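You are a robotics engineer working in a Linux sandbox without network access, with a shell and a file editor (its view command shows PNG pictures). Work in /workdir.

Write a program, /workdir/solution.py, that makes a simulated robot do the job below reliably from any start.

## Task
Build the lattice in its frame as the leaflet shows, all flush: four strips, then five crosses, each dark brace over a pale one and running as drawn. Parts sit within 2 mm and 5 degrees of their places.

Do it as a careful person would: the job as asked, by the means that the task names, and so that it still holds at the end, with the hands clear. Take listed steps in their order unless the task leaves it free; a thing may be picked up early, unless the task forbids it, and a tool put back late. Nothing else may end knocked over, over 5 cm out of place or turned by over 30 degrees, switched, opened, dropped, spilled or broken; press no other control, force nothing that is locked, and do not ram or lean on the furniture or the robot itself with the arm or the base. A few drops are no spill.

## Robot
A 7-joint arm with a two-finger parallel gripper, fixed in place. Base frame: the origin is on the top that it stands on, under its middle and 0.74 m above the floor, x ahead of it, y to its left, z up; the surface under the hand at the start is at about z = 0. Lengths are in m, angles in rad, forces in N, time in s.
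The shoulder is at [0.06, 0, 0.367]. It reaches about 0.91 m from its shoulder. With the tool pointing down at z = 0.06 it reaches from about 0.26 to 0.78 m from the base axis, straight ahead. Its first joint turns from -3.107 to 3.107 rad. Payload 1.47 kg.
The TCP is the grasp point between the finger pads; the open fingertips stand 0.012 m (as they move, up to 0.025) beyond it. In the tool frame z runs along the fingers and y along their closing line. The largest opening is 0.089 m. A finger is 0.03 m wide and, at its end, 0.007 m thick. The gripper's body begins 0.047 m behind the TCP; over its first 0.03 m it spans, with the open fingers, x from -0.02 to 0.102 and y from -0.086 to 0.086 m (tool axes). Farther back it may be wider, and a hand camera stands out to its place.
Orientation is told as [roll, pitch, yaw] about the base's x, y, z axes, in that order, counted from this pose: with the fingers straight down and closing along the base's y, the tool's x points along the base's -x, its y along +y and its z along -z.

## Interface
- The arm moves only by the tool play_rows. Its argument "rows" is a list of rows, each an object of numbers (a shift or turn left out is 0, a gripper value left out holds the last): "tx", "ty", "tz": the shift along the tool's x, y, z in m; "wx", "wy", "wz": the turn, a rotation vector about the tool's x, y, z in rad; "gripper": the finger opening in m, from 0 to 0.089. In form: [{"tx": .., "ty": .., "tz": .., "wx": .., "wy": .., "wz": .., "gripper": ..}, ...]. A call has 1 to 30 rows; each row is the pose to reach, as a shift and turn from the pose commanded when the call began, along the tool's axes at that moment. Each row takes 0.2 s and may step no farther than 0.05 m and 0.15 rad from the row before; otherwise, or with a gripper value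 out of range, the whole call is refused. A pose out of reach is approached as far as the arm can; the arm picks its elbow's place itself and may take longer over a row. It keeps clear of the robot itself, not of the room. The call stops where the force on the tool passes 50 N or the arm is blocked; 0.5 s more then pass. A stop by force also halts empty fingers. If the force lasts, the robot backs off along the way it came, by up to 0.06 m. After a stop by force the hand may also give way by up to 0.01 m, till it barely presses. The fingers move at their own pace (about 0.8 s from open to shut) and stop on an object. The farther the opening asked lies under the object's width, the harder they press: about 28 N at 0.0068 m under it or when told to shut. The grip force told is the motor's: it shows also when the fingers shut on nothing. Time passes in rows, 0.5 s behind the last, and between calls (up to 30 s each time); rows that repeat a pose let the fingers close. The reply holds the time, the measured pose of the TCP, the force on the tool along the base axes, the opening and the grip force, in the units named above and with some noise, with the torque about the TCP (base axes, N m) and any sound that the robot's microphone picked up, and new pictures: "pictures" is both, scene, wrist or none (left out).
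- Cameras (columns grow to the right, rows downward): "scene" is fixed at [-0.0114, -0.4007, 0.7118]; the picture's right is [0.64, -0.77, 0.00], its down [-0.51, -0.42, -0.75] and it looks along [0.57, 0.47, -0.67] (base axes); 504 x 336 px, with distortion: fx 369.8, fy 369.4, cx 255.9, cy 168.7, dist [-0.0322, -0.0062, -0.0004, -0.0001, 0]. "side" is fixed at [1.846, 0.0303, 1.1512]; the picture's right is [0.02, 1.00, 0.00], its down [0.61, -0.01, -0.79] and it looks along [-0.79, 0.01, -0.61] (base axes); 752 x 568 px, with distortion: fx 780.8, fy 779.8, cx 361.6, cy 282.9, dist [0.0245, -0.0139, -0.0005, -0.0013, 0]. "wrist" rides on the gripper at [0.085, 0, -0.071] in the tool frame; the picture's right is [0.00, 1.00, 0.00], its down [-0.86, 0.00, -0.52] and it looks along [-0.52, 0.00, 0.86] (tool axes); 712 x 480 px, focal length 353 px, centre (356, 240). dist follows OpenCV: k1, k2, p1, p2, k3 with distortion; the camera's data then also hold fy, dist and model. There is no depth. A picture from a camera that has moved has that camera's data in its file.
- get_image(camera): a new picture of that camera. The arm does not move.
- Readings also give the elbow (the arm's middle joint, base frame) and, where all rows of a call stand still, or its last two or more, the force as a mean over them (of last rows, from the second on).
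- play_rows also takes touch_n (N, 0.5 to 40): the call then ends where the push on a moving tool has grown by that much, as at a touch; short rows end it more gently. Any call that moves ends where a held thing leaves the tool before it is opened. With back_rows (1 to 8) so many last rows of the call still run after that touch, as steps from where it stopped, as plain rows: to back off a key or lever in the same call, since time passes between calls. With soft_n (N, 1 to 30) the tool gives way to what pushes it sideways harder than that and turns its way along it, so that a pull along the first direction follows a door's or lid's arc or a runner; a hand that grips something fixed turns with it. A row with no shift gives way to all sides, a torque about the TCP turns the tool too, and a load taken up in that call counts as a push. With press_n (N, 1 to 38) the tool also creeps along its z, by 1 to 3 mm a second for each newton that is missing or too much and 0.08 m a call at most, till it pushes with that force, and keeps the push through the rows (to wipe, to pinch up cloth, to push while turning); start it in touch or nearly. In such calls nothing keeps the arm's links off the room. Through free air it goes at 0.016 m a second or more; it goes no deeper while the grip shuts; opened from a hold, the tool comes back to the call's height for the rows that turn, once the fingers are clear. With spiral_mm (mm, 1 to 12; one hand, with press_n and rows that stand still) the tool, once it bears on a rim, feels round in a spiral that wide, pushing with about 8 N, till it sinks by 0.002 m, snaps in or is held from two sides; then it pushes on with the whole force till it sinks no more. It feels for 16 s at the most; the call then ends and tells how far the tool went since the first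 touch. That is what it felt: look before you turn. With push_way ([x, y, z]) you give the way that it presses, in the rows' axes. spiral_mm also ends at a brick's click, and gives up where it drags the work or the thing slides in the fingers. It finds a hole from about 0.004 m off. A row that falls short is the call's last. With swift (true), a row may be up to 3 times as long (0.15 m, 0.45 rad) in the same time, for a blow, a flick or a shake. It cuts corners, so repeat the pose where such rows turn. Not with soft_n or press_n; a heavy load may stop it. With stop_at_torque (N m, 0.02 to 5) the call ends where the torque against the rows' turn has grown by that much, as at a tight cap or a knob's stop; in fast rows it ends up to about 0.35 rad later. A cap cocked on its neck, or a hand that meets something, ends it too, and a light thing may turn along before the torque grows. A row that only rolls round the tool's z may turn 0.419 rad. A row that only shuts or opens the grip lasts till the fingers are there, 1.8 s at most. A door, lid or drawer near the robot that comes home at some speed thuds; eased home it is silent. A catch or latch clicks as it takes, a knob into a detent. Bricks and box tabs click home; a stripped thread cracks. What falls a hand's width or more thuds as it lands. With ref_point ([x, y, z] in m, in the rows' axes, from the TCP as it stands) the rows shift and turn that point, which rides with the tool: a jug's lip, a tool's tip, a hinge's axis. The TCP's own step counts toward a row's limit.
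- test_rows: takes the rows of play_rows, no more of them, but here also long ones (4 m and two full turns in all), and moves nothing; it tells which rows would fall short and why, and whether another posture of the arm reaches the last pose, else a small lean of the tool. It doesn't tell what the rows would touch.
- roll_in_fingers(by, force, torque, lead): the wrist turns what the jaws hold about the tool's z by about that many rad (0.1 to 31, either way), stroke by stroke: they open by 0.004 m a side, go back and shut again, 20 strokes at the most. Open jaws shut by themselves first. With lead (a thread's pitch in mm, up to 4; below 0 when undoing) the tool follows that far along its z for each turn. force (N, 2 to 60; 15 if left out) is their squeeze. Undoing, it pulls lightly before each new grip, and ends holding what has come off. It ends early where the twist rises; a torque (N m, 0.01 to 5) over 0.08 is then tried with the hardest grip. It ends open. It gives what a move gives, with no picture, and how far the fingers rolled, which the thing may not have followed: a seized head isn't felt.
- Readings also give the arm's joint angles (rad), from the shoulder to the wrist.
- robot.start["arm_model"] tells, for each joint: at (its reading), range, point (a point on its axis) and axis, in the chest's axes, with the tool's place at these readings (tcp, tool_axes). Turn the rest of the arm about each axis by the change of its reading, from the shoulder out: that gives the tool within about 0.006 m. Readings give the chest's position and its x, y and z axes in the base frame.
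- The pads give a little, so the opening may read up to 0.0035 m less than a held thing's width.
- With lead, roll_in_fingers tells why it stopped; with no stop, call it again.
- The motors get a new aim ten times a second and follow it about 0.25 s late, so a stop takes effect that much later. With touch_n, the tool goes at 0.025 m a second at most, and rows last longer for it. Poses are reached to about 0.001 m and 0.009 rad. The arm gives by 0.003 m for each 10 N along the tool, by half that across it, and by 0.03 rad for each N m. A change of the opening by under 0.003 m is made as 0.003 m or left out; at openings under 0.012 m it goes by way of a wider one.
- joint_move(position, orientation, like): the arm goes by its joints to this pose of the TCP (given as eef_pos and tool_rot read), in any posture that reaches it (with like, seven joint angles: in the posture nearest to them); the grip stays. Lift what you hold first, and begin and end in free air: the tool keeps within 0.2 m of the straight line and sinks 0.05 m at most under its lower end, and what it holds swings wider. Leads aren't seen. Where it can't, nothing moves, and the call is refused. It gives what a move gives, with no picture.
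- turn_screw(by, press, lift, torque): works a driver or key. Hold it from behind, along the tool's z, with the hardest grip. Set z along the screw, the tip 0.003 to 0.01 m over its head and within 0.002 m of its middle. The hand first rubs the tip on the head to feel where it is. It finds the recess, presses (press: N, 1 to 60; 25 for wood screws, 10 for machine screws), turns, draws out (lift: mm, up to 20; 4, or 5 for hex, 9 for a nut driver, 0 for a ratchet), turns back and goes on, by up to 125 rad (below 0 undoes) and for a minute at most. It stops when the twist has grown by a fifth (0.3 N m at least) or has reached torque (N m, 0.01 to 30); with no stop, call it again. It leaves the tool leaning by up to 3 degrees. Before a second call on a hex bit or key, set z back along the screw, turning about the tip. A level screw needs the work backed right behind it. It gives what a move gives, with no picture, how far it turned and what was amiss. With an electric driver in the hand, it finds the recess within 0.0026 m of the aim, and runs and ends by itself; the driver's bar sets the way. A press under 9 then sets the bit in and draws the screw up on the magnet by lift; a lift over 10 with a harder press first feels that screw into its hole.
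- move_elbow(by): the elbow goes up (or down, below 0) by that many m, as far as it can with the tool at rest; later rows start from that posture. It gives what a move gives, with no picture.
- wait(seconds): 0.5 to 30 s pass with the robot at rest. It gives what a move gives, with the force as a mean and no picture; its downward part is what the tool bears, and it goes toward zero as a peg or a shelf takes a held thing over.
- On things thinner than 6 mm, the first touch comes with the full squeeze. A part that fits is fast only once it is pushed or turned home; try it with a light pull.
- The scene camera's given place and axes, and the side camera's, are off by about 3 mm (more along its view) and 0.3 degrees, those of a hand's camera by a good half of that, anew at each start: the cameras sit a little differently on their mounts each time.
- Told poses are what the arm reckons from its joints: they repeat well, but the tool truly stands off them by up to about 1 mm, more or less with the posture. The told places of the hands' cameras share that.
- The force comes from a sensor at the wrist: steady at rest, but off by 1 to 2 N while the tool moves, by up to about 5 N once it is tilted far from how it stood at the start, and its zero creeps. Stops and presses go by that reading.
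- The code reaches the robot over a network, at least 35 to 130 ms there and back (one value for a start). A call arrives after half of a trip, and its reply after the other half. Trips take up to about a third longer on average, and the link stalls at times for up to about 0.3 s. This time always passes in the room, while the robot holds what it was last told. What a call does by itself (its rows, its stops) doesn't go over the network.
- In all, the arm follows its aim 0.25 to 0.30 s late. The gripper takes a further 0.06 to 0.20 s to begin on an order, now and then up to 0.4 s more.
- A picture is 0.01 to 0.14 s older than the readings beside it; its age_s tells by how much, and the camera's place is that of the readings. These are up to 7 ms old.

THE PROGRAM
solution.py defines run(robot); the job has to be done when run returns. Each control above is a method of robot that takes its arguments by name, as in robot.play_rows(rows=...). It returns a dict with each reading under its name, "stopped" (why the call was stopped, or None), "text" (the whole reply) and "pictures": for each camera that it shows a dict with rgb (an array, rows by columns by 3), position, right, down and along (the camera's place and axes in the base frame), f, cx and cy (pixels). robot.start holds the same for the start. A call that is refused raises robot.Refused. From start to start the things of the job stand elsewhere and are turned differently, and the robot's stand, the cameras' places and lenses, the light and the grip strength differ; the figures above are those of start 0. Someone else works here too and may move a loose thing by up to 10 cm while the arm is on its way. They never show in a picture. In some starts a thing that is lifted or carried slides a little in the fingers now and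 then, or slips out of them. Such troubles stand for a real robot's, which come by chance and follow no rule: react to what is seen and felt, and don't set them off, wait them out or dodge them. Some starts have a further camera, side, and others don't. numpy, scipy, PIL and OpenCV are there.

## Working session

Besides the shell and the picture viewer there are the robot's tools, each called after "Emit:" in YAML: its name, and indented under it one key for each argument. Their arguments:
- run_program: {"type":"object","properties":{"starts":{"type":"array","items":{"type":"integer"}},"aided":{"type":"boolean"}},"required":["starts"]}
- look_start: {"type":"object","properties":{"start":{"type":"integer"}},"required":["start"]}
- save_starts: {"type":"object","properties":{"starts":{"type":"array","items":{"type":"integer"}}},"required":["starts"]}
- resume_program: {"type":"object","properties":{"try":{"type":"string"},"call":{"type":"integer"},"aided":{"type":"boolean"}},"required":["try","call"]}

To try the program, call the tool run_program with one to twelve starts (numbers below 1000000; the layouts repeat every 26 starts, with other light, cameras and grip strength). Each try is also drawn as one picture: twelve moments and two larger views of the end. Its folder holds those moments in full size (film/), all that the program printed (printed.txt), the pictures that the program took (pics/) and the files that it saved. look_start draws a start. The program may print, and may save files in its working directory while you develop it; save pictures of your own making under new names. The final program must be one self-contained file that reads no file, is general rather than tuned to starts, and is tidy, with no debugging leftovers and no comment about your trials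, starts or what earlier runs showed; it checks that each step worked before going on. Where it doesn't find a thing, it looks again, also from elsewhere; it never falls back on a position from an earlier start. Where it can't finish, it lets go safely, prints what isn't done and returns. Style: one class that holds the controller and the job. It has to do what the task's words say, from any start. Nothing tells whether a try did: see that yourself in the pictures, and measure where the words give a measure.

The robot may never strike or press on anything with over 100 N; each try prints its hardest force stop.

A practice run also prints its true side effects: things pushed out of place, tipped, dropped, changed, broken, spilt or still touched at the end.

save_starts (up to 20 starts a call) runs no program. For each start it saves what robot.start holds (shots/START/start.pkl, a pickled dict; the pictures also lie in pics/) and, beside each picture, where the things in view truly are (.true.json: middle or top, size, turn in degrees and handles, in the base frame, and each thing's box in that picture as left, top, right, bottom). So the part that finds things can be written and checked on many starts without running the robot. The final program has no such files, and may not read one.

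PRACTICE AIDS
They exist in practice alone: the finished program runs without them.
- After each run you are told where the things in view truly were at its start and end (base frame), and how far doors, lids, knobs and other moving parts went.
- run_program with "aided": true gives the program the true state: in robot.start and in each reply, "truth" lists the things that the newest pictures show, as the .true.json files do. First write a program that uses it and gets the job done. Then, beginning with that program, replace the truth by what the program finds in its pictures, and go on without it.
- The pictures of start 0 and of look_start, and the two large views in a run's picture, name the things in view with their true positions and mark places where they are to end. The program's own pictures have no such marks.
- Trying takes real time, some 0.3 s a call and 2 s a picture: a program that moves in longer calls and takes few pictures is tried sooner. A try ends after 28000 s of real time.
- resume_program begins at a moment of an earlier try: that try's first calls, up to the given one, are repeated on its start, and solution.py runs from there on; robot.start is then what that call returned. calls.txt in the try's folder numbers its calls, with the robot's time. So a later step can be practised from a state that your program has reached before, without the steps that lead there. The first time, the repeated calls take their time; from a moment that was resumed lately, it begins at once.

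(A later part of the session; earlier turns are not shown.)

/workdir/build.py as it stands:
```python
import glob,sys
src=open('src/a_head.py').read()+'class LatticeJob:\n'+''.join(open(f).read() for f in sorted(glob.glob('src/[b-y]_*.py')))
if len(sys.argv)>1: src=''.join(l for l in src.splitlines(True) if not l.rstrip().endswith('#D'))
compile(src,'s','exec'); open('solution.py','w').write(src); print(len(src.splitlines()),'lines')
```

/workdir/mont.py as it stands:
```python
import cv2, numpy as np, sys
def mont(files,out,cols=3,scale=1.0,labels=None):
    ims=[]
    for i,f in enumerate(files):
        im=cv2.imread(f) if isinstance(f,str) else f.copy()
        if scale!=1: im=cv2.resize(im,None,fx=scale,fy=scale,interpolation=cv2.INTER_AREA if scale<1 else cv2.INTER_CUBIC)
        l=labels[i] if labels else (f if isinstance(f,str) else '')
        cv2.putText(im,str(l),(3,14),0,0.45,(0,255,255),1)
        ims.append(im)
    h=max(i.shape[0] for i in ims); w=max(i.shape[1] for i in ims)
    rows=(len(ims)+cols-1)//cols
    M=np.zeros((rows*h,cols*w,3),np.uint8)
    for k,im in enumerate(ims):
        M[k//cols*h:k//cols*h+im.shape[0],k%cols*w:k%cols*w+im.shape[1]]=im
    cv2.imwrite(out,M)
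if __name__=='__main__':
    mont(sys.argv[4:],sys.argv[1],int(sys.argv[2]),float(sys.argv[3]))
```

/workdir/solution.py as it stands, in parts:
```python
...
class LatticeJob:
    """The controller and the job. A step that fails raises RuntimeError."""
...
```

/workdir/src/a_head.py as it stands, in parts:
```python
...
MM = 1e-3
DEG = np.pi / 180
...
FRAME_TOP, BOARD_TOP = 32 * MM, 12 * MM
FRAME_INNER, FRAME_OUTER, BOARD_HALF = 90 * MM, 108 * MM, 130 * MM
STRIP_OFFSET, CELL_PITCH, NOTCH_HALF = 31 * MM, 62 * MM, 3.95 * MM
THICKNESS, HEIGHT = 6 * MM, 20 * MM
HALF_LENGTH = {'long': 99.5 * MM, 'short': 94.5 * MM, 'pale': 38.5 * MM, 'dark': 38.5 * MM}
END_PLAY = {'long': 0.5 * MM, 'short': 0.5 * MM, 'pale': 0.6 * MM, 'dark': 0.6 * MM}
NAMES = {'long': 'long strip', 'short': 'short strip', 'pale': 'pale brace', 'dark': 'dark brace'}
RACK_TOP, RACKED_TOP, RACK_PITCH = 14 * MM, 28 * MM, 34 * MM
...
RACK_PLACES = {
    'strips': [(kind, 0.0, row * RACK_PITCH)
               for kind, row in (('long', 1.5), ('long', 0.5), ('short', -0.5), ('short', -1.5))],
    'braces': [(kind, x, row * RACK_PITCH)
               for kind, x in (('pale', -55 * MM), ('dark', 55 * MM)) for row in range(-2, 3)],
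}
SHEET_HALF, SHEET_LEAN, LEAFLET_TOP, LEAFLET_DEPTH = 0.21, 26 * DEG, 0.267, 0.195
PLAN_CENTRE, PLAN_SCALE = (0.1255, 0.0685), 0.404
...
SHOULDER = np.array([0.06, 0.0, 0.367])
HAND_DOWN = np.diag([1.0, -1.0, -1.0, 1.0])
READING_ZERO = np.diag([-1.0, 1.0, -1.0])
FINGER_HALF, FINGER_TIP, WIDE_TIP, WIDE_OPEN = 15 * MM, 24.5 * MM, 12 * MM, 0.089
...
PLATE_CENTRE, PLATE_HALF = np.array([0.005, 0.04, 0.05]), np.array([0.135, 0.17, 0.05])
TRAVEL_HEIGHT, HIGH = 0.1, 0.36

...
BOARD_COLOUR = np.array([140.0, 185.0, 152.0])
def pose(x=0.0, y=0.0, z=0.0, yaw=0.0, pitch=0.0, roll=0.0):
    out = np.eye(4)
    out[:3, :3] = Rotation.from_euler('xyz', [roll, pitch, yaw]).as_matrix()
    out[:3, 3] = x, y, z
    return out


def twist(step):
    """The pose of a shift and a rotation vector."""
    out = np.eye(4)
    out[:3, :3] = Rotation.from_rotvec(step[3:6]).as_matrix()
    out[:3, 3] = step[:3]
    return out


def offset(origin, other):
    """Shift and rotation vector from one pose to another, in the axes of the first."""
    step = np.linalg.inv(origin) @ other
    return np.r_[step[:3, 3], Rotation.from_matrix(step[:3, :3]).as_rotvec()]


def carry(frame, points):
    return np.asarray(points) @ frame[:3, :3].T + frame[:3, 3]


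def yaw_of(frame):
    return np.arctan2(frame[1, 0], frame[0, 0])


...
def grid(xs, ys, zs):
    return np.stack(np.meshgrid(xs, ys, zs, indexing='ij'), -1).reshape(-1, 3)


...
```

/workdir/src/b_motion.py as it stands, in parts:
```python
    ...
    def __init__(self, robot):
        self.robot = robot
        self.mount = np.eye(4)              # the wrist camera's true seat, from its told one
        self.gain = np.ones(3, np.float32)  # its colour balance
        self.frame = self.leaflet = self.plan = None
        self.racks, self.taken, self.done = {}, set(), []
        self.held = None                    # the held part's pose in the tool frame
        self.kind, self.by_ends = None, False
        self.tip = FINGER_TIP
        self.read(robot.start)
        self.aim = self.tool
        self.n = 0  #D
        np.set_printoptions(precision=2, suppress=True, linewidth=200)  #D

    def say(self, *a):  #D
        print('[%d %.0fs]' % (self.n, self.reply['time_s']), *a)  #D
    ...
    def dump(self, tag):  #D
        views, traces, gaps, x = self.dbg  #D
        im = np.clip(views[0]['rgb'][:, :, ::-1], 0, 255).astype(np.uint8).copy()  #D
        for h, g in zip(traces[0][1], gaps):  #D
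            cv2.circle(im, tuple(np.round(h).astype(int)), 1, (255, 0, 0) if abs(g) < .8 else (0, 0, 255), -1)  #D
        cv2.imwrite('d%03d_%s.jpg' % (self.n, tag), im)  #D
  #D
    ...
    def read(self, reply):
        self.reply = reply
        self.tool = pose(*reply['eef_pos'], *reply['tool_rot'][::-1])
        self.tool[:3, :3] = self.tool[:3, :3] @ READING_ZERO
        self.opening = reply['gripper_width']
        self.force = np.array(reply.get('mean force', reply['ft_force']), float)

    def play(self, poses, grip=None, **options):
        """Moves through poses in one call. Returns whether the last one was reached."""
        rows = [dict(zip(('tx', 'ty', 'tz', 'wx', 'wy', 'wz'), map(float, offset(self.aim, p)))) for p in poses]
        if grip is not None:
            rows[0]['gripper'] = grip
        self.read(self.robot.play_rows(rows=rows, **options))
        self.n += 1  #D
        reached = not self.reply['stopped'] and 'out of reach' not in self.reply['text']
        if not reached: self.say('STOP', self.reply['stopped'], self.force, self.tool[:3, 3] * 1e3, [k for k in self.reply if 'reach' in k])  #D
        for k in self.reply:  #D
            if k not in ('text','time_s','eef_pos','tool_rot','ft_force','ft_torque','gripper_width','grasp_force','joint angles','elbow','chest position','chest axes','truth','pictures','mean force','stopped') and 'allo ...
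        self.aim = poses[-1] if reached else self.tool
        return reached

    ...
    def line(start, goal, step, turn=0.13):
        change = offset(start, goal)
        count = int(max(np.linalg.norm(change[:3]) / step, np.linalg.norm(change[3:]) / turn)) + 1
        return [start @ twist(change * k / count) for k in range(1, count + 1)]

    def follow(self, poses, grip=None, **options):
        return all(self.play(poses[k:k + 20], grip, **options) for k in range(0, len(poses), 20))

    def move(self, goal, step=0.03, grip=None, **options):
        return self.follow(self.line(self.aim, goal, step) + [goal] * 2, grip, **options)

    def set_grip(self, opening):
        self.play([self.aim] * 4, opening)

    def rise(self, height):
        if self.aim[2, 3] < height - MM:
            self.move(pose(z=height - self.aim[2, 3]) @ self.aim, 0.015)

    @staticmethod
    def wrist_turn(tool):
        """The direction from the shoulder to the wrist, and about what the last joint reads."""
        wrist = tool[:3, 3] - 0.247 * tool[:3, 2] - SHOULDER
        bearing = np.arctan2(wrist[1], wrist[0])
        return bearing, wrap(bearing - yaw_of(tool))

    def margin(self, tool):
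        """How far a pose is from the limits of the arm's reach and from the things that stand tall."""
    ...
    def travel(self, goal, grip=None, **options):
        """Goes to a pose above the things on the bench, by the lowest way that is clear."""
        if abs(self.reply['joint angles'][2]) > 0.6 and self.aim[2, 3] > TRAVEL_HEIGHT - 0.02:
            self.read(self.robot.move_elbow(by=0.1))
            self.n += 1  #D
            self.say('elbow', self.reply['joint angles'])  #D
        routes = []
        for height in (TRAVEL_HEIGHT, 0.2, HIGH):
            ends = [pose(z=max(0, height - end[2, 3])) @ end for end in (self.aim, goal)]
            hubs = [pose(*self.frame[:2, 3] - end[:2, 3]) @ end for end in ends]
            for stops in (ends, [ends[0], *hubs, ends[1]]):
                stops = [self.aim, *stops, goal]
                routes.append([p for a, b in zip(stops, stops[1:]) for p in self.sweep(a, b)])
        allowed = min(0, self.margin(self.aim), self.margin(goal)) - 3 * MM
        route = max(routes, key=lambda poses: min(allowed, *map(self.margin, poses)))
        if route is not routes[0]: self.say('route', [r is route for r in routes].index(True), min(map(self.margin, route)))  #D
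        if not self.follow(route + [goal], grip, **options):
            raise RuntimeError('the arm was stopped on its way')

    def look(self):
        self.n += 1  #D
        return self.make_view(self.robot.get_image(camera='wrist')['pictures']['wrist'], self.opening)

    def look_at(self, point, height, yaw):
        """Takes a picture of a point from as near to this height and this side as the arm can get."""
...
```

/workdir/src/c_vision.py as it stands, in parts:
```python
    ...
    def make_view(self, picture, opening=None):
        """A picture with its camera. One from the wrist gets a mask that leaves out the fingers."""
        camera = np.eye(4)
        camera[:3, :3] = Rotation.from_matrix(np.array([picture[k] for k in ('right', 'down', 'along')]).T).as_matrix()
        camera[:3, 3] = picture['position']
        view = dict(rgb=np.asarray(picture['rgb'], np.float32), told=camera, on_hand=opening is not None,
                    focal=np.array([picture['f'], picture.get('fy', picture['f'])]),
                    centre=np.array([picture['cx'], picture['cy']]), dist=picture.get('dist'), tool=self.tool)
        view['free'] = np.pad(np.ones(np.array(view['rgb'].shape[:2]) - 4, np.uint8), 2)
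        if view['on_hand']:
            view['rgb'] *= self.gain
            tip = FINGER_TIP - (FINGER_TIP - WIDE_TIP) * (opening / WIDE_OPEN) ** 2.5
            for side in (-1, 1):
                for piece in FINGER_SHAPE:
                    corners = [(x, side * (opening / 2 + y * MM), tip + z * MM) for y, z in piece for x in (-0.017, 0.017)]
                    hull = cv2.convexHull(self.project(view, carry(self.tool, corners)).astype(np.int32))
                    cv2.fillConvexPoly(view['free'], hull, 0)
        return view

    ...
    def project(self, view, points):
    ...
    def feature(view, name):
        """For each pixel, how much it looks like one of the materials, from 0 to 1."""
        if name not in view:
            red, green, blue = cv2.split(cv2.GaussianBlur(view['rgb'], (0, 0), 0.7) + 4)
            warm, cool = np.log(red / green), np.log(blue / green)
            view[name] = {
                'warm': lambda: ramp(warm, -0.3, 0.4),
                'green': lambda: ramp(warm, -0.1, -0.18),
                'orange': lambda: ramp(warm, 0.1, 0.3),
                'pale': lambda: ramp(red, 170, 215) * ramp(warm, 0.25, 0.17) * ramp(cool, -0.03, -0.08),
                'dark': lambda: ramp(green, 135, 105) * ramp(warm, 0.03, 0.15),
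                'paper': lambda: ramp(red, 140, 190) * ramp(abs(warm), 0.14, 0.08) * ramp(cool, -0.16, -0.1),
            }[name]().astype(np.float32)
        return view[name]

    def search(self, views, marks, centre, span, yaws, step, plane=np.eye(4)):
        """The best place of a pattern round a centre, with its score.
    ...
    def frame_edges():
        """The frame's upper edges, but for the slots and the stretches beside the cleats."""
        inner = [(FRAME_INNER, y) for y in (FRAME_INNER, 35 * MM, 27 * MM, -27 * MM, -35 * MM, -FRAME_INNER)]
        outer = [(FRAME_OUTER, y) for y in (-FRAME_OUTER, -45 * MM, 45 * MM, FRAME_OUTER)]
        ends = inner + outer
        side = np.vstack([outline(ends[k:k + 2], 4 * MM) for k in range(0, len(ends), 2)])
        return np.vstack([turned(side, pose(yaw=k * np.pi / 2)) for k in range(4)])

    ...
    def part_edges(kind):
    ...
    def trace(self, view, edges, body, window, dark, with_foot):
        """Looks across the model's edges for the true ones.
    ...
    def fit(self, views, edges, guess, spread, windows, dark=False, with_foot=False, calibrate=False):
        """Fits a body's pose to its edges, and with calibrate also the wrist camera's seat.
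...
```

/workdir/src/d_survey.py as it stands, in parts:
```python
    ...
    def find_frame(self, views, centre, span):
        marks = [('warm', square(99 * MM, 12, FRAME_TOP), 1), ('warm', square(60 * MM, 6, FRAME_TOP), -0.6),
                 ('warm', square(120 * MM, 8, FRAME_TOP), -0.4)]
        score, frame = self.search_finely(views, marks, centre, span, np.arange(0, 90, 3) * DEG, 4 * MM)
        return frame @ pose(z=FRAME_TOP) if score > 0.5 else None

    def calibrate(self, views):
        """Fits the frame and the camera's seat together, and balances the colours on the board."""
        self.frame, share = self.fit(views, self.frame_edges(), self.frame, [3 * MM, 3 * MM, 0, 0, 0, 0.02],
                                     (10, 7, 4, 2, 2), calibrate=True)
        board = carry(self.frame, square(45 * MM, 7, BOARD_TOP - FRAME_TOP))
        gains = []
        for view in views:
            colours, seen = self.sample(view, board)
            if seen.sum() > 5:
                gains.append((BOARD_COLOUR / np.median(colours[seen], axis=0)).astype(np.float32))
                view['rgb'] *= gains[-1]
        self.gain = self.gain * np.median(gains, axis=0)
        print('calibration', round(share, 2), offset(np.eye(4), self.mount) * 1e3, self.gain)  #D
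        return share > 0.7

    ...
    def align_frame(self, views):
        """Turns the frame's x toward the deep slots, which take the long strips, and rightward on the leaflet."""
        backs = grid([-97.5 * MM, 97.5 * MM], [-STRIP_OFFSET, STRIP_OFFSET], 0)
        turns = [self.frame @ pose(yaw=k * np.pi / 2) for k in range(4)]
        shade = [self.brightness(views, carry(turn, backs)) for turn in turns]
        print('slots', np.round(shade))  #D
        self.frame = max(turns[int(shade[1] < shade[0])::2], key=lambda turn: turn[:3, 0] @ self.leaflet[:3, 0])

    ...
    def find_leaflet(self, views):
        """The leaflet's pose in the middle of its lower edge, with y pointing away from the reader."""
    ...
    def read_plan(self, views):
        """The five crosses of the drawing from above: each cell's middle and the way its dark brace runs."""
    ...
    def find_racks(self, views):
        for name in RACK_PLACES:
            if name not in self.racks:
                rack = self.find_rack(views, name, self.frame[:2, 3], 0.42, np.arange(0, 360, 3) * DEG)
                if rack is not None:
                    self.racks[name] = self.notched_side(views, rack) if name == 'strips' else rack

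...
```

```bash
cd /workdir && sed -n '/^\[282/,/^\[289/p' /tmp/p.txt | cut -c1-150; ls runs/009_start0 | tr '\n' ' ' | cut -c1-900; python3 - <<'E'
import cv2,glob
from mont import mont
ims=[];lab=[]
for n in ('034','088','168','175','258','282','289','306'):
    f=glob.glob(f'runs/009_start0/**/d{n}_held.jpg',recursive=True)[0]; im=cv2.imread(f)
    ims.append(im[:, 315:385] if n<'100' else im[170:410,315:385]); lab.append(n)
ims=[cv2.resize(i,None,fx=2 if k<2 else 3.6,fy=2 if k<2 else 3.6,interpolation=cv2.INTER_CUBIC) for k,i in enumerate(ims)]
mont(ims,'v/a.png',8,1,lab)
E
```

```text
[282 523s] frame share 0.94 [-0.34 -0.24  0.34 -3.4   0.48 -0.7 ] q [0.442, 0.087, -0.145, 2.651, 0.037, 0.407, -1.299]
[282 523s] held share 0.39 [-0.8   0.66 -1.76 -0.   26.84 -3.97] grow 0.37 w 0.006
[283 525s]    settle [-0.25  0.01]
[284 526s]    B [-1.72  0.78 -3.01] [-1.48  0.43  2.98] F [ 0.22 -0.14  0.15] T [0.01 0.03 0.  ]
[285 528s]    C [ 1.29  0.3  -2.61] [ 1.52 -0.04  3.38] F [0.01 0.13 0.29] T [-0.02  0.02  0.01]
[286 530s]    D [ 2.17 -0.33 -3.57] [ 2.17 -0.66 -3.35] F [ 0.22 -0.05  0.73] T [ 0.   -0.01  0.  ]
[287 531s]    E [ 1.75 -0.18 -3.6 ] [ 1.75 -0.36 -3.53] F [ 0.4  -0.84  2.41] T [-0.03 -0.08 -0.03]
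[288 533s]    F [ 0.61 -0.3  -7.73] [ 0.62 -0.71 -8.2 ] F [-1.61  1.98 11.32] T [ 0.12 -0.35  0.09]
[289 533s] held share 0.44 [ -1.54   0.01   0.37  -0.   -75.49  -1.1 ] grow 0.36 w 0.006
calls.txt d027_part.jpg d034_frame.jpg d034_held.jpg d041_held.jpg d053_part.jpg d061_frame.jpg d061_held.jpg d068_held.jpg d080_part.jpg d088_frame.jpg d088_held.jpg d095_held.jpg d107_part.jpg d115_frame.jpg d115_held.jpg d125_held.jpg d137_part.jpg d145_frame.jpg d145_held.jpg d152_held.jpg d161_part.jpg d168_frame.jpg d168_held.jpg d175_held.jpg d183_part.jpg d190_frame.jpg d190_held.jpg d200_held.jpg d208_part.jpg d215_frame.jpg d215_held.jpg d222_held.jpg d229_part.jpg d236_frame.jpg d236_held.jpg d243_held.jpg d251_part.jpg d258_frame.jpg d258_held.jpg d266_held.jpg d274_part.jpg d282_frame.jpg d282_held.jpg d289_held.jpg d298_part.jpg d306_frame.jpg d306_held.jpg d316_held.jpg d324_part.jpg d331_frame.jpg d331_held.jpg d339_held.jpg d346_part.jpg d353_frame.jpg d353_held.jpg d361_held.jpg film film.png pics printed.txt solution.py 
```

View /workdir/v/a.png

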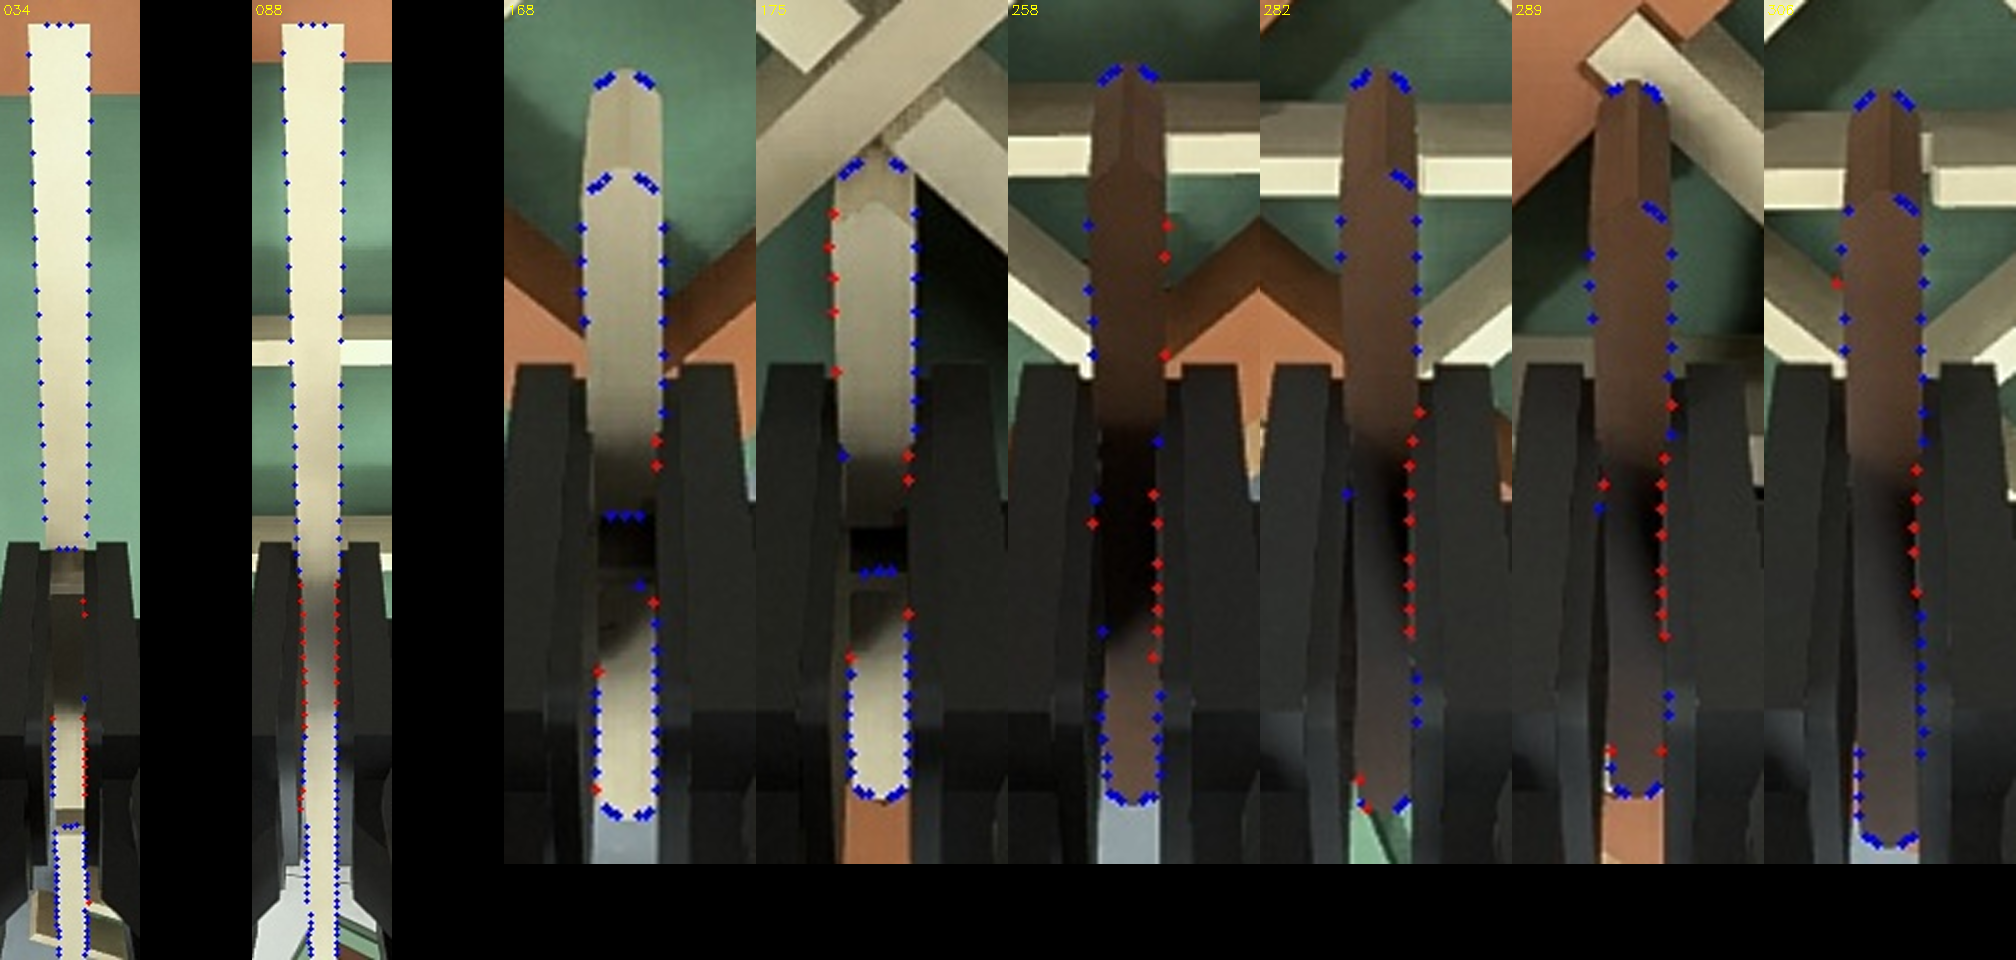

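```bash
cd /workdir && python3 - <<'E'
s=open('src/b_motion.py').read()
s=s.replace("""        if not self.follow(route + [goal], grip, **options):
            raise RuntimeError('the arm was stopped on its way')
""","""        if not self.follow(route + [goal], grip, **options):
            raise RuntimeError('the arm was stopped on its way')
        self.trim()
""")
s=s.replace("""    def set_grip(self""","""    def trim(self):
        \"\"\"In free air, draws the aim toward the measured pose: stops leave the two apart.\"\"\"
        error = offset(self.aim, self.tool)
        usual = np.clip(error, -AIM_SCATTER, AIM_SCATTER)
        if abs(error - usual).max() > 3e-4: self.say('trim', error * 1e3)  #D
        self.aim = self.aim @ twist(np.where(abs(error) > 1.5 * AIM_SCATTER, error, error - 0.75 * usual))

    def set_grip(self""")
s=s.replace("""            self.move(pose(z=height - self.aim[2, 3]) @ self.aim, 0.015)
""","""            self.move(pose(z=height - self.aim[2, 3]) @ self.aim, 0.015)
            self.trim()
""")
s=s.replace("self.tip = FINGER_TIP\n","self.tip = FINGER_TIP\n        self.jaw = np.eye(4)                # the middle between the pads, in the tool frame\n")
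s=s.replace("""        cv2.imwrite('d%03d""","""        for t in self.reply.get('truth', []) if tag == 'held' else []:  #D
            if np.linalg.norm(np.array(t['centre']) - self.tool[:3, 3]) < 0.06: self.say('   TRUE', (np.array(t['centre']) - carry(self.tool @ self.held, [0, 0, -0.01])) @ (self.tool @ self.held)[:3, :3] * 1e3, t['tilt'], t['foot_top_z'])  #D
        cv2.imwrite('d%03d""")
s=s.replace("""        self.n += 1  #D
        return self.make_view(self.robot.get_image(camera='wrist')['pictures']['wrist'], self.opening)""","""        reply = self.robot.get_image(camera='wrist')
        self.n += 1  #D
        self.reply = dict(self.reply, truth=reply.get('truth', []))  #D
        return self.make_view(reply['pictures']['wrist'], self.opening)""")
open('src/b_motion.py','w').write(s)
s=open('src/a_head.py').read()
s=s.replace("TRAVEL_HEIGHT, HIGH =","AIM_SCATTER = np.array([0.8 * MM] * 3 + [0.006] * 3)\nSIDE_STIFFNESS = 6.7 / MM\nTRAVEL_HEIGHT, HIGH =")
open('src/a_head.py','w').write(s)
E
cat > src/e_job.py <<'E'
    # ------------------------------------------------------------------ the survey

    def survey(self):
        pictures = self.robot.start['pictures']
        views = [self.make_view(picture, self.opening if name == 'wrist' else None)
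                 for name, picture in pictures.items() if name != 'side']
        self.frame = self.find_frame(views, (0.3, 0), 0.7)
        if self.frame is None:
            raise RuntimeError('the frame was not found')
        x, y = self.frame[:2, 3]
        bearing = np.arctan2(y, x - SHOULDER[0])
        self.rise(0.38)
        self.jump(pose(x, y, 0.38, bearing - 135 * DEG) @ HAND_DOWN)
        views = []
        for turn in (-135, -45, 45, 135):
            self.travel(pose(x, y, HIGH, bearing + turn * DEG) @ HAND_DOWN)
            views.append(self.look())
        self.frame = self.find_frame(views, (x, y), 0.05)
        self.calibrate(views)
        self.leaflet = self.find_leaflet(views)
        self.find_racks(views)
        for height, turn, aside in ((0.2, 90, 0.07), (0.2, 0, -0.07), (0.2, -90, 0.07), (0.13, -45, -0.05), (0.13, 45, 0.05)):
            tool = pose(*self.frame[:2, 3], height, bearing + turn * DEG) @ HAND_DOWN
            self.travel(max((tool @ pose(y=aside), tool @ pose(y=-aside), tool), key=lambda t: min(self.margin(t), 0.01)))
            views.append(self.look())
        self.calibrate(views)
        self.align_frame(views)
        drawing = carry(self.leaflet @ pose(roll=np.pi / 2 - SHEET_LEAN), [*PLAN_CENTRE, 0])
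        self.plan = self.read_plan([self.look_at(drawing, 0.2, yaw_of(self.leaflet) - np.pi / 2)])
        self.say('frame', self.frame[:2, 3] * 1e3, yaw_of(self.frame) / DEG, 'plan', [int(a / DEG) for c, a in self.plan])  #D
        self.tip = self.touch(self.rim_spot(HAND_DOWN @ pose(z=-self.tip), 0)) - FRAME_TOP
        self.say('tip', self.tip)  #D

    def jump(self, tool):
        bearing, turn = self.wrist_turn(tool)
        angles = Rotation.from_matrix(tool[:3, :3] @ READING_ZERO).as_euler('xyz')
        self.read(self.robot.joint_move(position=tool[:3, 3].tolist(), orientation=angles.tolist(),
                                        like=[float(bearing), 0, 0, 2.1, 0, 1.1, float(turn)]))
        self.n += 1  #D
        self.aim = tool

    # ------------------------------------------------------------------ taking a part

    def either_way(self, place, grip):
        """The place as it is or turned end for end, whichever suits the arm in this grip."""
        return max((place, place @ pose(yaw=np.pi)), key=lambda way: self.ease(way @ grip))

    def ease(self, tool):
        room = min(self.margin(tool), self.margin(pose(z=0.04) @ tool))
        return min(room, 0) + 0.1 * min(room, 0.02) - 1e-4 * abs(self.wrist_turn(tool)[1]) + (room > 0)

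    def rim_spot(self, grip, height):
        """The middle of the side of the frame that is easiest to get at."""
        sides = [self.frame @ pose(yaw=k * np.pi / 2) @ pose(y=(FRAME_INNER + FRAME_OUTER) / 2, z=height) for k in range(4)]
        return max((self.either_way(side, grip) for side in sides), key=lambda side: self.ease(side @ grip))

    def choose_grip(self, kind, part, goal):
        """The most upright grip that the arm can take and bring to the goal: by the faces, else by the ends."""
        grips = []
        for lean in np.array([0, -3, 3, -6, 6, -9, -12, 9, 12]) * DEG:
            depth = min(8 * MM if kind == 'dark' else 10 * MM, 12.5 * MM - FINGER_HALF * abs(np.sin(lean)))
            shift = {'long': -15 * MM, 'short': -10 * MM}.get(kind, 0)
            grips.append((False, pose(x=-shift, z=-depth, pitch=lean) @ HAND_DOWN @ pose(z=-self.tip)))
        if kind in ('pale', 'dark'):
            for lean in np.arange(0, 40, 3) * -DEG:
                depth = 11 * MM - 9 * MM * abs(np.sin(lean))
                grips.append((True, pose(z=-depth, yaw=np.pi / 2, pitch=lean) @ HAND_DOWN @ pose(x=6 * MM, z=8.8 * MM - self.tip)))
        for by_ends, grip in grips:
            start, end = self.either_way(part, grip), self.either_way(goal, grip)
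            if min(self.ease(start @ grip), self.ease(end @ grip)) > 0.5:
                return by_ends, grip @ np.linalg.inv(self.jaw), start
        raise RuntimeError(f'a {NAMES[kind]} is out of reach')

    def find_part(self, views, kind, near, span):
        """The exact pose of a part that stands near this one, or None."""
        material, half, z = 'dark' if kind == 'dark' else 'pale', HALF_LENGTH[kind], near[2, 3]
        top = grid(np.linspace(-1, 1, 14) * (half - 3 * MM), [-1.5 * MM, 1.5 * MM], z)
        tips = grid([2 * MM - half, half - 2 * MM], 0, z)
        marks = [(material, top, 1), (material, top * [1, 3.2, 1], -0.7),
                 (material, tips, 0.3), (material, tips * [(half + 2 * MM) / (half - 2 * MM), 1, 1], -0.3)]
        score, rough = self.search(views, marks, near[:2, 3], span, yaw_of(near) + np.arange(-4, 5) * MM / half, 0.7 * MM)
        part, share = self.fit(views, self.part_edges(kind), rough @ pose(z=z), [1.5 * MM, MM, 0.2 * MM, 0, 0, 0.02],
                               (6, 3, 2, 2), dark=kind == 'dark')
        self.say('part', kind, 'score %.2f share %.2f' % (score, share), 'fit', offset(near, part)[[0, 1, 2, 5]] * 1e3, 'grow %.2f' % self.dbg[3][6])  #D
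        self.dump('part')  #D
        return part if score > 0.4 and share > 0.5 else None

    def grasp(self, kind, part, goal):
        """Takes a standing part and lifts it."""
        self.by_ends, grip, part = self.choose_grip(kind, part, goal)
        self.say('GRASP', kind, 'ends' if self.by_ends else 'faces', 'lean %.0f' % np.degrees(np.arccos(-grip[2, 2])), 'q7 %.1f' % self.wrist_turn(part @ grip)[1], 'margin %.3f' % self.margin(part @ grip))  #D
        self.travel(pose(z=0.04) @ part @ grip, WIDE_OPEN if self.by_ends else 0.018)
        part = self.find_part([self.look()], kind, part, 10 * MM)
        if part is None:
            raise RuntimeError('part not seen')
        self.move(pose(z=0.016) @ part @ grip, 0.012)
        if not self.move(part @ grip, 3 * MM, touch_n=6):
            raise RuntimeError('fingers blocked')
        rest = self.force  #D
        self.set_grip(0.066 if self.by_ends else 0.0)
        self.say('grip', self.opening, self.reply['grasp_force'], 'F', self.force - rest, 'err', offset(part @ grip, self.tool) * 1e3, 'q', self.reply['joint angles'][2::3])  #D
        if abs(self.opening - (2 * HALF_LENGTH[kind] if self.by_ends else THICKNESS)) > 3.6 * MM:
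            raise RuntimeError('nothing gripped')
        miss = offset(part, self.tool @ np.linalg.inv(grip))
        free = [0, 1, 1, 1, 0, 1] if self.by_ends else [1, 0, 1, 0, 1, 0]
        self.kind, self.held = kind, np.linalg.inv(grip) @ twist(-miss * free)
        self.move(pose(z=0.012) @ self.aim, 3 * MM)
        self.rise(max(TRAVEL_HEIGHT, self.aim[2, 3] + 0.02))

    def pick(self, kind, goal):
        name = 'strips' if kind in ('long', 'short') else 'braces'
        spots = {place: self.racks[name] @ pose(*place[1:], RACKED_TOP)
                 for place in RACK_PLACES[name] if place[0] == kind and (name, place) not in self.taken}
        place = min(spots, key=lambda p: abs(np.linalg.norm(spots[p][:2, 3] - SHOULDER[:2]) - 0.4))
        self.grasp(kind, spots[place], goal)
        self.taken.add((name, place))

    def check_held(self, view):
        """Whether the part still sits in the fingers as it was taken. Refines its pose there."""
        edges, guess, dark = self.part_edges(self.kind), view['tool'] @ self.held, self.kind == 'dark'
        crosswise = abs(edges[:, 3]) > 0.5
        if self.by_ends:
            spread = [0.5 * MM, MM, MM, 0.02, 0.006, 0.03]
        else:
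            ahead = carry(self.held, edges[:, :3])[:, 0]
            clear = (ahead > 18 * MM) | (ahead < -55 * MM) | (crosswise & (ahead < -18 * MM))
            edges, crosswise = edges[clear], crosswise[clear]
            spread = [0.5 * MM, 0.3 * MM, 0.3 * MM, 0, 0.003, 0.004 if self.kind in ('long', 'short') else 0.002]
        part, share = self.fit([view], edges, guess, spread, (6, 3, 2), dark, True)
        self.dump('held')  #D
        points, hit, normal, _ = self.trace(view, edges[crosswise], guess, 14, dark, True)  #D
        gap = ((hit - self.project(view, carry(guess, points))) * normal).sum(1) / np.maximum(abs(normal[:, 1]), .3)  #D
        key = np.round(points[:, 0] / 0.0069) + 100 * points[:, 2]  #D
        self.say('held share %.2f' % share, offset(guess, part) * 1e3, 'grow %.2f' % self.dbg[3][6], 'w', self.opening, 'px', {int(k): round(float(np.median(gap[key == k])), 1) for k in np.unique(key)})  #D
        self.held = np.linalg.inv(view['tool']) @ part
        if not self.by_ends and not dark:
            miss = offset(self.jaw, self.held @ HAND_DOWN)
            self.jaw = self.jaw @ pose(y=0.6 * (miss[1] - miss[0] * miss[5]), yaw=0.6 * miss[5] * (self.kind != 'pale'))
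        return share > 0.5

    # ------------------------------------------------------------------ setting a part in

    def insert(self, place):
        """Sets the held part into its place: one end goes in first and bears on the wall, then the other follows."""
        half = HALF_LENGTH[self.kind]
        goal = self.either_way(self.frame @ place, np.linalg.inv(self.held))
        self.travel(pose(z=0.075) @ goal @ np.linalg.inv(self.held))
        view = self.look()
        frame, share = self.fit([view], self.frame_edges(), self.frame, [2 * MM, 2 * MM, MM, 2e-3, 2e-3, 0.01], (6, 3, 2))
        self.say('frame share %.2f' % share, offset(self.frame, frame) * 1e3, 'q', self.reply['joint angles'][2::3])  #D
        goal = frame @ np.linalg.inv(self.frame) @ goal
        goal = pose(*goal[:3, 3], yaw_of(goal))
        if not self.check_held(view):
            raise RuntimeError('moved in the fingers')
        grip, play = np.linalg.inv(self.held), END_PLAY[self.kind]
        dip = 3 * MM
        tilt = dip / half
        lateral = np.eye(4)

        def tool(x, z, pitch):
            return goal @ lateral @ pose(half + x, 0, z, pitch=pitch) @ pose(-half, 0, HEIGHT) @ grip

        def ends():
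            """Where the two lower corners are, from their places at the level of the rim."""
            return carry(np.linalg.inv(goal) @ self.tool @ self.held, grid([half, -half], 0, -HEIGHT)) - grid([half, -half], 0, 0)

        def go(x, z, pitch, tag):
            target = tool(x, z, pitch)
            if not self.follow(self.line(self.aim, target, 1.5 * MM, tilt / 3) + [target] * 3, touch_n=14):
                raise RuntimeError('blocked')
            force = (self.force - rest) @ goal[:3, :3]
            self.say('  ', tag, np.array([x, z]) * 1e3, ends()[0] * 1e3, ends()[1, 1:] * 1e3, 'F', force, 'T', ((np.array(self.reply['ft_torque']) - rest_t) @ goal[:3, :3]))  #D
            return force

        x = play - 2.5 * MM
        self.move(tool(x, 2.5 * MM, tilt), 0.012)
        for attempt in range(15):
            aside = ends()[:, 1]
            if abs(aside).max() < (0.35 * MM if self.kind in ('long', 'short') else 0.5 * MM):
                break
            lateral = lateral @ pose(y=-0.4 * aside.mean(), yaw=-0.4 * (aside[0] - aside[1]) / (2 * half))
            above = tool(x, 2.5 * MM, tilt)
            self.play([pose(z=2 * MM) @ above @ twist(np.random.uniform(-1, 1, 6) * [2 * MM, 3 * MM, 0, 0, 0, 0.03]), above, above, above])
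        self.say('   settled', attempt, aside * 1e3)  #D
        rest = self.force
        rest_t = np.array(self.reply['ft_torque'])  #D
        force = go(x, -dip, tilt, 'B')
        if force[2] > 2:
            raise RuntimeError('on the rim')
        for x in play + np.arange(-0.5, 3, 1) * MM:
            force = go(x, -dip, tilt, 'C')
            if force[0] < -0.8:
                break
        else:
            raise RuntimeError('no wall')
        wall = ends()[0, 0] + dip * tilt
        force = go(wall + 0.5 * MM, -dip - 0.5 * MM, 0, 'D')
        corners = carry(grip, grid([-FINGER_HALF, FINGER_HALF] if self.by_ends else 0, 0, self.tip - 8.8 * MM * self.by_ends))
        last = (1.5 * MM - corners[:, 2].min() if self.by_ends or self.kind == 'dark' else 2 * MM) - HEIGHT
        x = wall - play
        for z in np.r_[-dip - MM, np.linspace(-dip - MM, last, int(-last / 0.005) + 1)[1:]]:
            force = go(x, z, 0, 'E')
            if abs(force[0]) > 0.8:
                x += force[0] / SIDE_STIFFNESS + 0.4 * MM * np.sign(force[0])
                force = go(x, z, 0, 'e')
            if force[2] > 3:
                break
        self.check_held(self.look())  #D
        self.set_grip(WIDE_OPEN if self.by_ends else 0.015)
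        self.held = None
        self.move(pose(z=0.022) @ self.aim, 6 * MM)
        return goal

    def touch(self, spot):
        """Presses on a spot with the shut fingers. Returns the tool's height there."""
        grip = HAND_DOWN @ pose(z=-self.tip) @ np.linalg.inv(self.jaw)
        tools = [spot @ grip, spot @ pose(yaw=np.pi) @ grip]
        tool = max(tools, key=lambda t: (self.ease(t) > 0.5, t[:3, 0] @ self.aim[:3, 0]))
        above = pose(z=0.018) @ tool
        if np.linalg.norm(offset(self.aim, above)[:2]) < 0.15 and np.linalg.norm(offset(self.aim, above)[3:]) < 0.8 and self.aim[2, 3] < 0.1:
            self.move(above, 0.02, 0.0)
        else:
            self.travel(above, 0.0)
        rest = self.force
        self.move(pose(z=-4 * MM) @ tool, 2 * MM, touch_n=20)
        height, push = self.tool[2, 3], self.force[2] - rest[2]
        self.say('  touch %.1f' % ((height - tool[2, 3]) * 1e3), 'F', self.force - rest)  #D
        self.move(above, 0.01)
        self.trim()
        return height

    def run(self):
        self.survey()
        steps = [('long', pose(y=y)) for y in (STRIP_OFFSET, -STRIP_OFFSET)]
        steps += [('short', pose(x=x, yaw=np.pi / 2)) for x in (STRIP_OFFSET, -STRIP_OFFSET)]
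        steps += [('pale', pose(*cell, yaw=-way)) for cell, way in self.plan]
        steps += [('dark', pose(*cell, yaw=way)) for cell, way in self.plan]
        try:
            for kind, place in steps:
                self.pick(kind, self.frame @ place)
                goal = self.insert(place)
                for x in ((-CELL_PITCH, CELL_PITCH) if kind in ('long', 'short') else (0,)):
                    self.touch(goal @ pose(x=x))
        except RuntimeError as trouble:
            self.say('FAIL', trouble)
            self.look()
            self.robot.get_image(camera='scene')
        self.look_at(self.frame[:3, 3], 0.2, 0)


def run(robot):
    import sys, io  #D
    sys.stdout, out = open('log.txt', 'w', buffering=1), sys.stdout  #D
    LatticeJob(robot).run()
    sys.stdout = out; print(''.join(l for l in open('log.txt') if 'FAIL' in l or 'TROUBLE' in l or 'one' in l)[-500:])  #D
E
python3 - <<'E'
s=open('/workdir/src/d_survey.py').read()
s=s.replace("""        gains = []
""","""        gains = []
""").replace("""                gains.append((BOARD_COLOUR / np.median(colours[seen], axis=0)).astype(np.float32))
                view['rgb'] *= gains[-1]
        self.gain = self.gain * np.median(gains, axis=0)
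""","""                balance = (BOARD_COLOUR / np.median(colours[seen], axis=0)).astype(np.float32)
                view.update(rgb=view['rgb'] * balance, gain=view['gain'] * balance, features={})
                gains.append(view['gain'])
        self.gain = np.median(gains, axis=0)
""")
open('/workdir/src/d_survey.py','w').write(s)
s=open('/workdir/src/c_vision.py').read()
s=s.replace("dist=picture.get('dist'), tool=self.tool)","dist=picture.get('dist'),\n                    tool=self.tool, gain=self.gain, features={})")
s=s.replace("        if name not in view:","        if name not in view['features']:").replace("            view[name] = {","            view['features'][name] = {").replace("        return view[name]","        return view['features'][name]")
s=s.replace("rgb=np.asarray(picture['rgb'], np.float32)","rgb=np.array(picture['rgb'], np.float32)")
open('/workdir/src/c_vision.py','w').write(s)
E
python3 build.py
```

```text
833 lines
```

Emit:
run_program:
  starts: [0,1,2,3]
  aided: true

```text
start 0: the program ran to its end; ended at 703 s after 374 calls; force stops 0; side effects: none; picture: runs/010_start0/film.png
truly, at the start (base frame, m): long lattice strip middle [0.407, -0.097, 0.018], turned 104.0 degrees; long lattice strip middle [0.374, -0.105, 0.018], turned 104.0 degrees; short lattice strip middle [0.341, -0.113, 0.018], turned 104.0 degrees; short lattice strip middle [0.308, -0.122, 0.018], turned 104.0 degrees; pale brace middle [0.653, 0.234, 0.018], turned 124.0 degrees; pale brace middle [0.681, 0.253, 0.018], turned 124.0 degrees; pale brace middle [0.709, 0.272, 0.018], turned 124.0 degrees; pale brace middle [0.737, 0.291, 0.018], turned 124.0 degrees; pale brace middle [0.766, 0.311, 0.018], turned 124.0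 degrees; dark brace middle [0.591, 0.325, 0.018], turned 124.0 degrees; dark brace middle [0.619, 0.344, 0.018], turned 124.0 degrees; dark brace middle [0.647, 0.363, 0.018], turned 124.0 degrees; dark brace middle [0.676, 0.382, 0.018], turned 124.0 degrees; dark brace middle [0.704, 0.402, 0.018], turned 124.0 degrees; leaflet middle [0.303, 0.364, 0.133], turned 30.0 degrees; brace rack middle [0.678, 0.318, 0.007], turned 34.0 degrees
truly, at the end (base frame, m): long lattice strip middle [0.47, 0.124, 0.022], turned -135.0 degrees; long lattice strip middle [0.514, 0.08, 0.022], turned -135.0 degrees; short lattice strip middle [0.513, 0.124, 0.022], turned 135.0 degrees; short lattice strip middle [0.47, 0.081, 0.022], turned 135.0 degrees; pale brace middle [0.492, 0.015, 0.022], turned -90.0 degrees; pale brace middle [0.404, 0.102, 0.022], turned -179.0 degrees; pale brace middle [0.492, 0.102, 0.022], turned 180.0 degrees; pale brace middle [0.579, 0.102, 0.022], turned -180.0 degrees; pale brace middle [0.491, 0.19, 0.022], turned 90.0 degrees; dark brace middle [0.492, 0.015, 0.022], turned -180.0 degrees; dark brace middle [0.404, 0.102, 0.022], turned -91.0 degrees; dark brace middle [0.492, 0.102, 0.022], turned -90.0 degrees; dark brace middle [0.579, 0.102, 0.022], turned 90.0 degrees; dark brace middle [0.491, 0.19, 0.022], turned -180.0 degrees; strip rack middle [0.358, -0.109, 0.007], turned 14.0 degrees; brace rack middle [0.678, 0.317, 0.007], turned 34.0 degrees
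solution.py:669: RuntimeWarning: invalid value encountered in arccos
  self.say('GRASP', kind, 'ends' if self.by_ends else 'faces', 'lean %.0f' % np.degrees(np.arccos(-grip[2, 2])), 'q7 %.1f' % self.wrist_turn(part @ grip)[1], 'margin %.3f' % self.margin(part @ grip))  #D

start 1: the program crashed; ended at 43 s after 22 calls; force stops 0; side effects: none; picture: runs/010_start1/film.png
truly, at the start (base frame, m): long lattice strip middle [0.358, -0.117, 0.018], turned 98.0 degrees; long lattice strip middle [0.325, -0.122, 0.018], turned 98.0 degrees; short lattice strip middle [0.291, -0.127, 0.018], turned 98.0 degrees; short lattice strip middle [0.257, -0.132, 0.018], turned 98.0 degrees; pale brace middle [0.715, 0.18, 0.018], turned 151.0 degrees; pale brace middle [0.731, 0.209, 0.018], turned 151.0 degrees; pale brace middle [0.748, 0.239, 0.018], turned 151.0 degrees; pale brace middle [0.765, 0.268, 0.018], turned 151.0 degrees; pale brace middle [0.782, 0.298, 0.018], turned 151.0 degrees; dark brace middle [0.619, 0.234, 0.018], turned 151.0 degrees; dark brace middle [0.636, 0.263, 0.018], turned 151.0 degrees; dark brace middle [0.652, 0.293, 0.018], turned 151.0 degrees; dark brace middle [0.669, 0.323, 0.018], turned 151.0 degrees; dark brace middle [0.686, 0.352, 0.018], turned 151.0 degrees; strip rack middle [0.308, -0.124, 0.007], turned 8.0 degrees
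truly, at the end (base frame, m): long lattice strip middle [0.358, -0.117, 0.018], turned 98.0 degrees; long lattice strip middle [0.325, -0.122, 0.018], turned 98.0 degrees; short lattice strip middle [0.291, -0.127, 0.018], turned 98.0 degrees; short lattice strip middle [0.257, -0.132, 0.018], turned 98.0 degrees; pale brace middle [0.715, 0.18, 0.018], turned 151.0 degrees; pale brace middle [0.731, 0.209, 0.018], turned 151.0 degrees; pale brace middle [0.748, 0.239, 0.018], turned 151.0 degrees; pale brace middle [0.765, 0.268, 0.018], turned 151.0 degrees; pale brace middle [0.782, 0.298, 0.018], turned 151.0 degrees; dark brace middle [0.619, 0.234, 0.018], turned 151.0 degrees; dark brace middle [0.636, 0.263, 0.018], turned 151.0 degrees; dark brace middle [0.652, 0.293, 0.018], turned 151.0 degrees; dark brace middle [0.669, 0.323, 0.018], turned 151.0 degrees; dark brace middle [0.686, 0.352, 0.018], turned 151.0 degrees; leaflet middle [0.367, 0.358, 0.133], turned 37.0 degrees; brace rack middle [0.7, 0.266, 0.007], turned 61.0 degrees
Traceback (most recent call last):
  File "solution.py", line 832, in run
    LatticeJob(robot).run()
    ~~~~~~~~~~~~~~~~~~~~~^^
  File "solution.py", line 811, in run
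    self.survey()
    ~~~~~~~~~~~^^
  File "solution.py", line 608, in survey
    self.say('frame', self.frame[:2, 3] * 1e3, yaw_of(self.frame) / DEG, 'plan', [int(a / DEG) for c, a in self.plan])  #D
                                                                                                           ^^^^^^^^^
TypeError: 'NoneType' object is not iterable

start 2: the program ran to its end; ended at 217 s after 118 calls; force stops 0; side effects: none; picture: runs/010_start2/film.png
truly, at the start (base frame, m): long lattice strip middle [0.369, -0.126, 0.018], turned 122.0 degrees; long lattice strip middle [0.34, -0.144, 0.018], turned 122.0 degrees; short lattice strip middle [0.311, -0.162, 0.018], turned 122.0 degrees; short lattice strip middle [0.282, -0.179, 0.018], turned 122.0 degrees; pale brace middle [0.679, 0.134, 0.018], turned 128.0 degrees; pale brace middle [0.706, 0.155, 0.018], turned 128.0 degrees; pale brace middle [0.733, 0.176, 0.018], turned 128.0 degrees; pale brace middle [0.76, 0.197, 0.018], turned 128.0 degrees; pale brace middle [0.786, 0.218, 0.018], turned 128.0 degrees; dark brace middle [0.611, 0.22, 0.018], turned 128.0 degrees; dark brace middle [0.638, 0.241, 0.018], turned 128.0 degrees; dark brace middle [0.665, 0.262, 0.018], turned 128.0 degrees; dark brace middle [0.692, 0.283, 0.018], turned 128.0 degrees; dark brace middle [0.718, 0.304, 0.018], turned 128.0 degrees; strip rack middle [0.326, -0.153, 0.007], turned 32.0 degrees
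truly, at the end (base frame, m): long lattice strip middle [0.469, 0.125, 0.022], turned -135.0 degrees; long lattice strip middle [0.513, 0.081, 0.022], turned -135.0 degrees; short lattice strip middle [0.514, 0.124, 0.022], turned 135.0 degrees; short lattice strip middle [0.283, -0.179, 0.018], turned 121.0 degrees; pale brace middle [0.679, 0.134, 0.018], turned 128.0 degrees; pale brace middle [0.706, 0.155, 0.018], turned 128.0 degrees; pale brace middle [0.733, 0.176, 0.018], turned 128.0 degrees; pale brace middle [0.76, 0.197, 0.018], turned 128.0 degrees; pale brace middle [0.786, 0.218, 0.018], turned 128.0 degrees; dark brace middle [0.611, 0.22, 0.018], turned 128.0 degrees; dark brace middle [0.638, 0.241, 0.018], turned 128.0 degrees; dark brace middle [0.665, 0.262, 0.018], turned 128.0 degrees; dark brace middle [0.692, 0.283, 0.018], turned 128.0 degrees; dark brace middle [0.718, 0.304, 0.018], turned 128.0 degrees; brace rack middle [0.699, 0.219, 0.007], turned 38.0 degrees; leaflet middle [0.3, 0.317, 0.133], turned 49.0 degrees
[113 212s] FAIL part not seen

start 3: the program ran to its end; ended at 227 s after 124 calls; force stops 0; side effects: none; picture: runs/010_start3/film.png
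truly, at the start (base frame, m): long lattice strip middle [0.362, -0.119, 0.018], turned 169.0 degrees; long lattice strip middle [0.356, -0.152, 0.018], turned 169.0 degrees; short lattice strip middle [0.349, -0.185, 0.018], turned 169.0 degrees; short lattice strip middle [0.342, -0.219, 0.018], turned 169.0 degrees; pale brace middle [0.628, 0.23, 0.018], turned 103.0 degrees; pale brace middle [0.661, 0.237, 0.018], turned 103.0 degrees; pale brace middle [0.694, 0.245, 0.018], turned 103.0 degrees; pale brace middle [0.727, 0.252, 0.018], turned 103.0 degrees; pale brace middle [0.76, 0.26, 0.018], turned 103.0 degrees; dark brace middle [0.604, 0.337, 0.018], turned 103.0 degrees; dark brace middle [0.637, 0.345, 0.018], turned 103.0 degrees; dark brace middle [0.67, 0.352, 0.018], turned 103.0 degrees; dark brace middle [0.703, 0.36, 0.018], turned 103.0 degrees; dark brace middle [0.737, 0.367, 0.018], turned 103.0 degrees; strip rack middle [0.352, -0.169, 0.007], turned 79.0 degrees
truly, at the end (base frame, m): long lattice strip middle [0.513, 0.081, 0.022], turned -135.0 degrees; long lattice strip middle [0.47, 0.124, 0.022], turned -135.0 degrees; short lattice strip middle [0.365, -0.148, 0.024], turned 161.0 degrees; short lattice strip middle [0.513, 0.125, 0.022], turned 135.0 degrees; pale brace middle [0.628, 0.23, 0.018], turned 103.0 degrees; pale brace middle [0.661, 0.237, 0.018], turned 103.0 degrees; pale brace middle [0.694, 0.245, 0.018], turned 103.0 degrees; pale brace middle [0.727, 0.252, 0.018], turned 103.0 degrees; pale brace middle [0.76, 0.26, 0.018], turned 103.0 degrees; dark brace middle [0.604, 0.337, 0.018], turned 103.0 degrees; dark brace middle [0.637, 0.345, 0.018], turned 103.0 degrees; dark brace middle [0.67, 0.352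, 0.018], turned 103.0 degrees; dark brace middle [0.703, 0.36, 0.018], turned 103.0 degrees; dark brace middle [0.737, 0.367, 0.018], turned 103.0 degrees; leaflet middle [0.286, 0.29, 0.133], turned 51.0 degrees; brace rack middle [0.682, 0.299, 0.007], turned 13.0 degrees
solution.py:669: RuntimeWarning: invalid value encountered in arccos
  self.say('GRASP', kind, 'ends' if self.by_ends else 'faces', 'lean %.0f' % np.degrees(np.arccos(-grip[2, 2])), 'q7 %.1f' % self.wrist_turn(part @ grip)[1], 'margin %.3f' % self.margin(part @ grip))  #D
[120 224s] STOP stopped in row 5: the held thing left the tool; the commanded pose is now the measured one [0.  0.1 0.5] [408.9 -73.8 108.9] []
[120 224s] KEY stopped in row 5 the held thing left the tool; the commanded pose is now the measured one
[120 224s] FAIL the arm was stopped on its way
```

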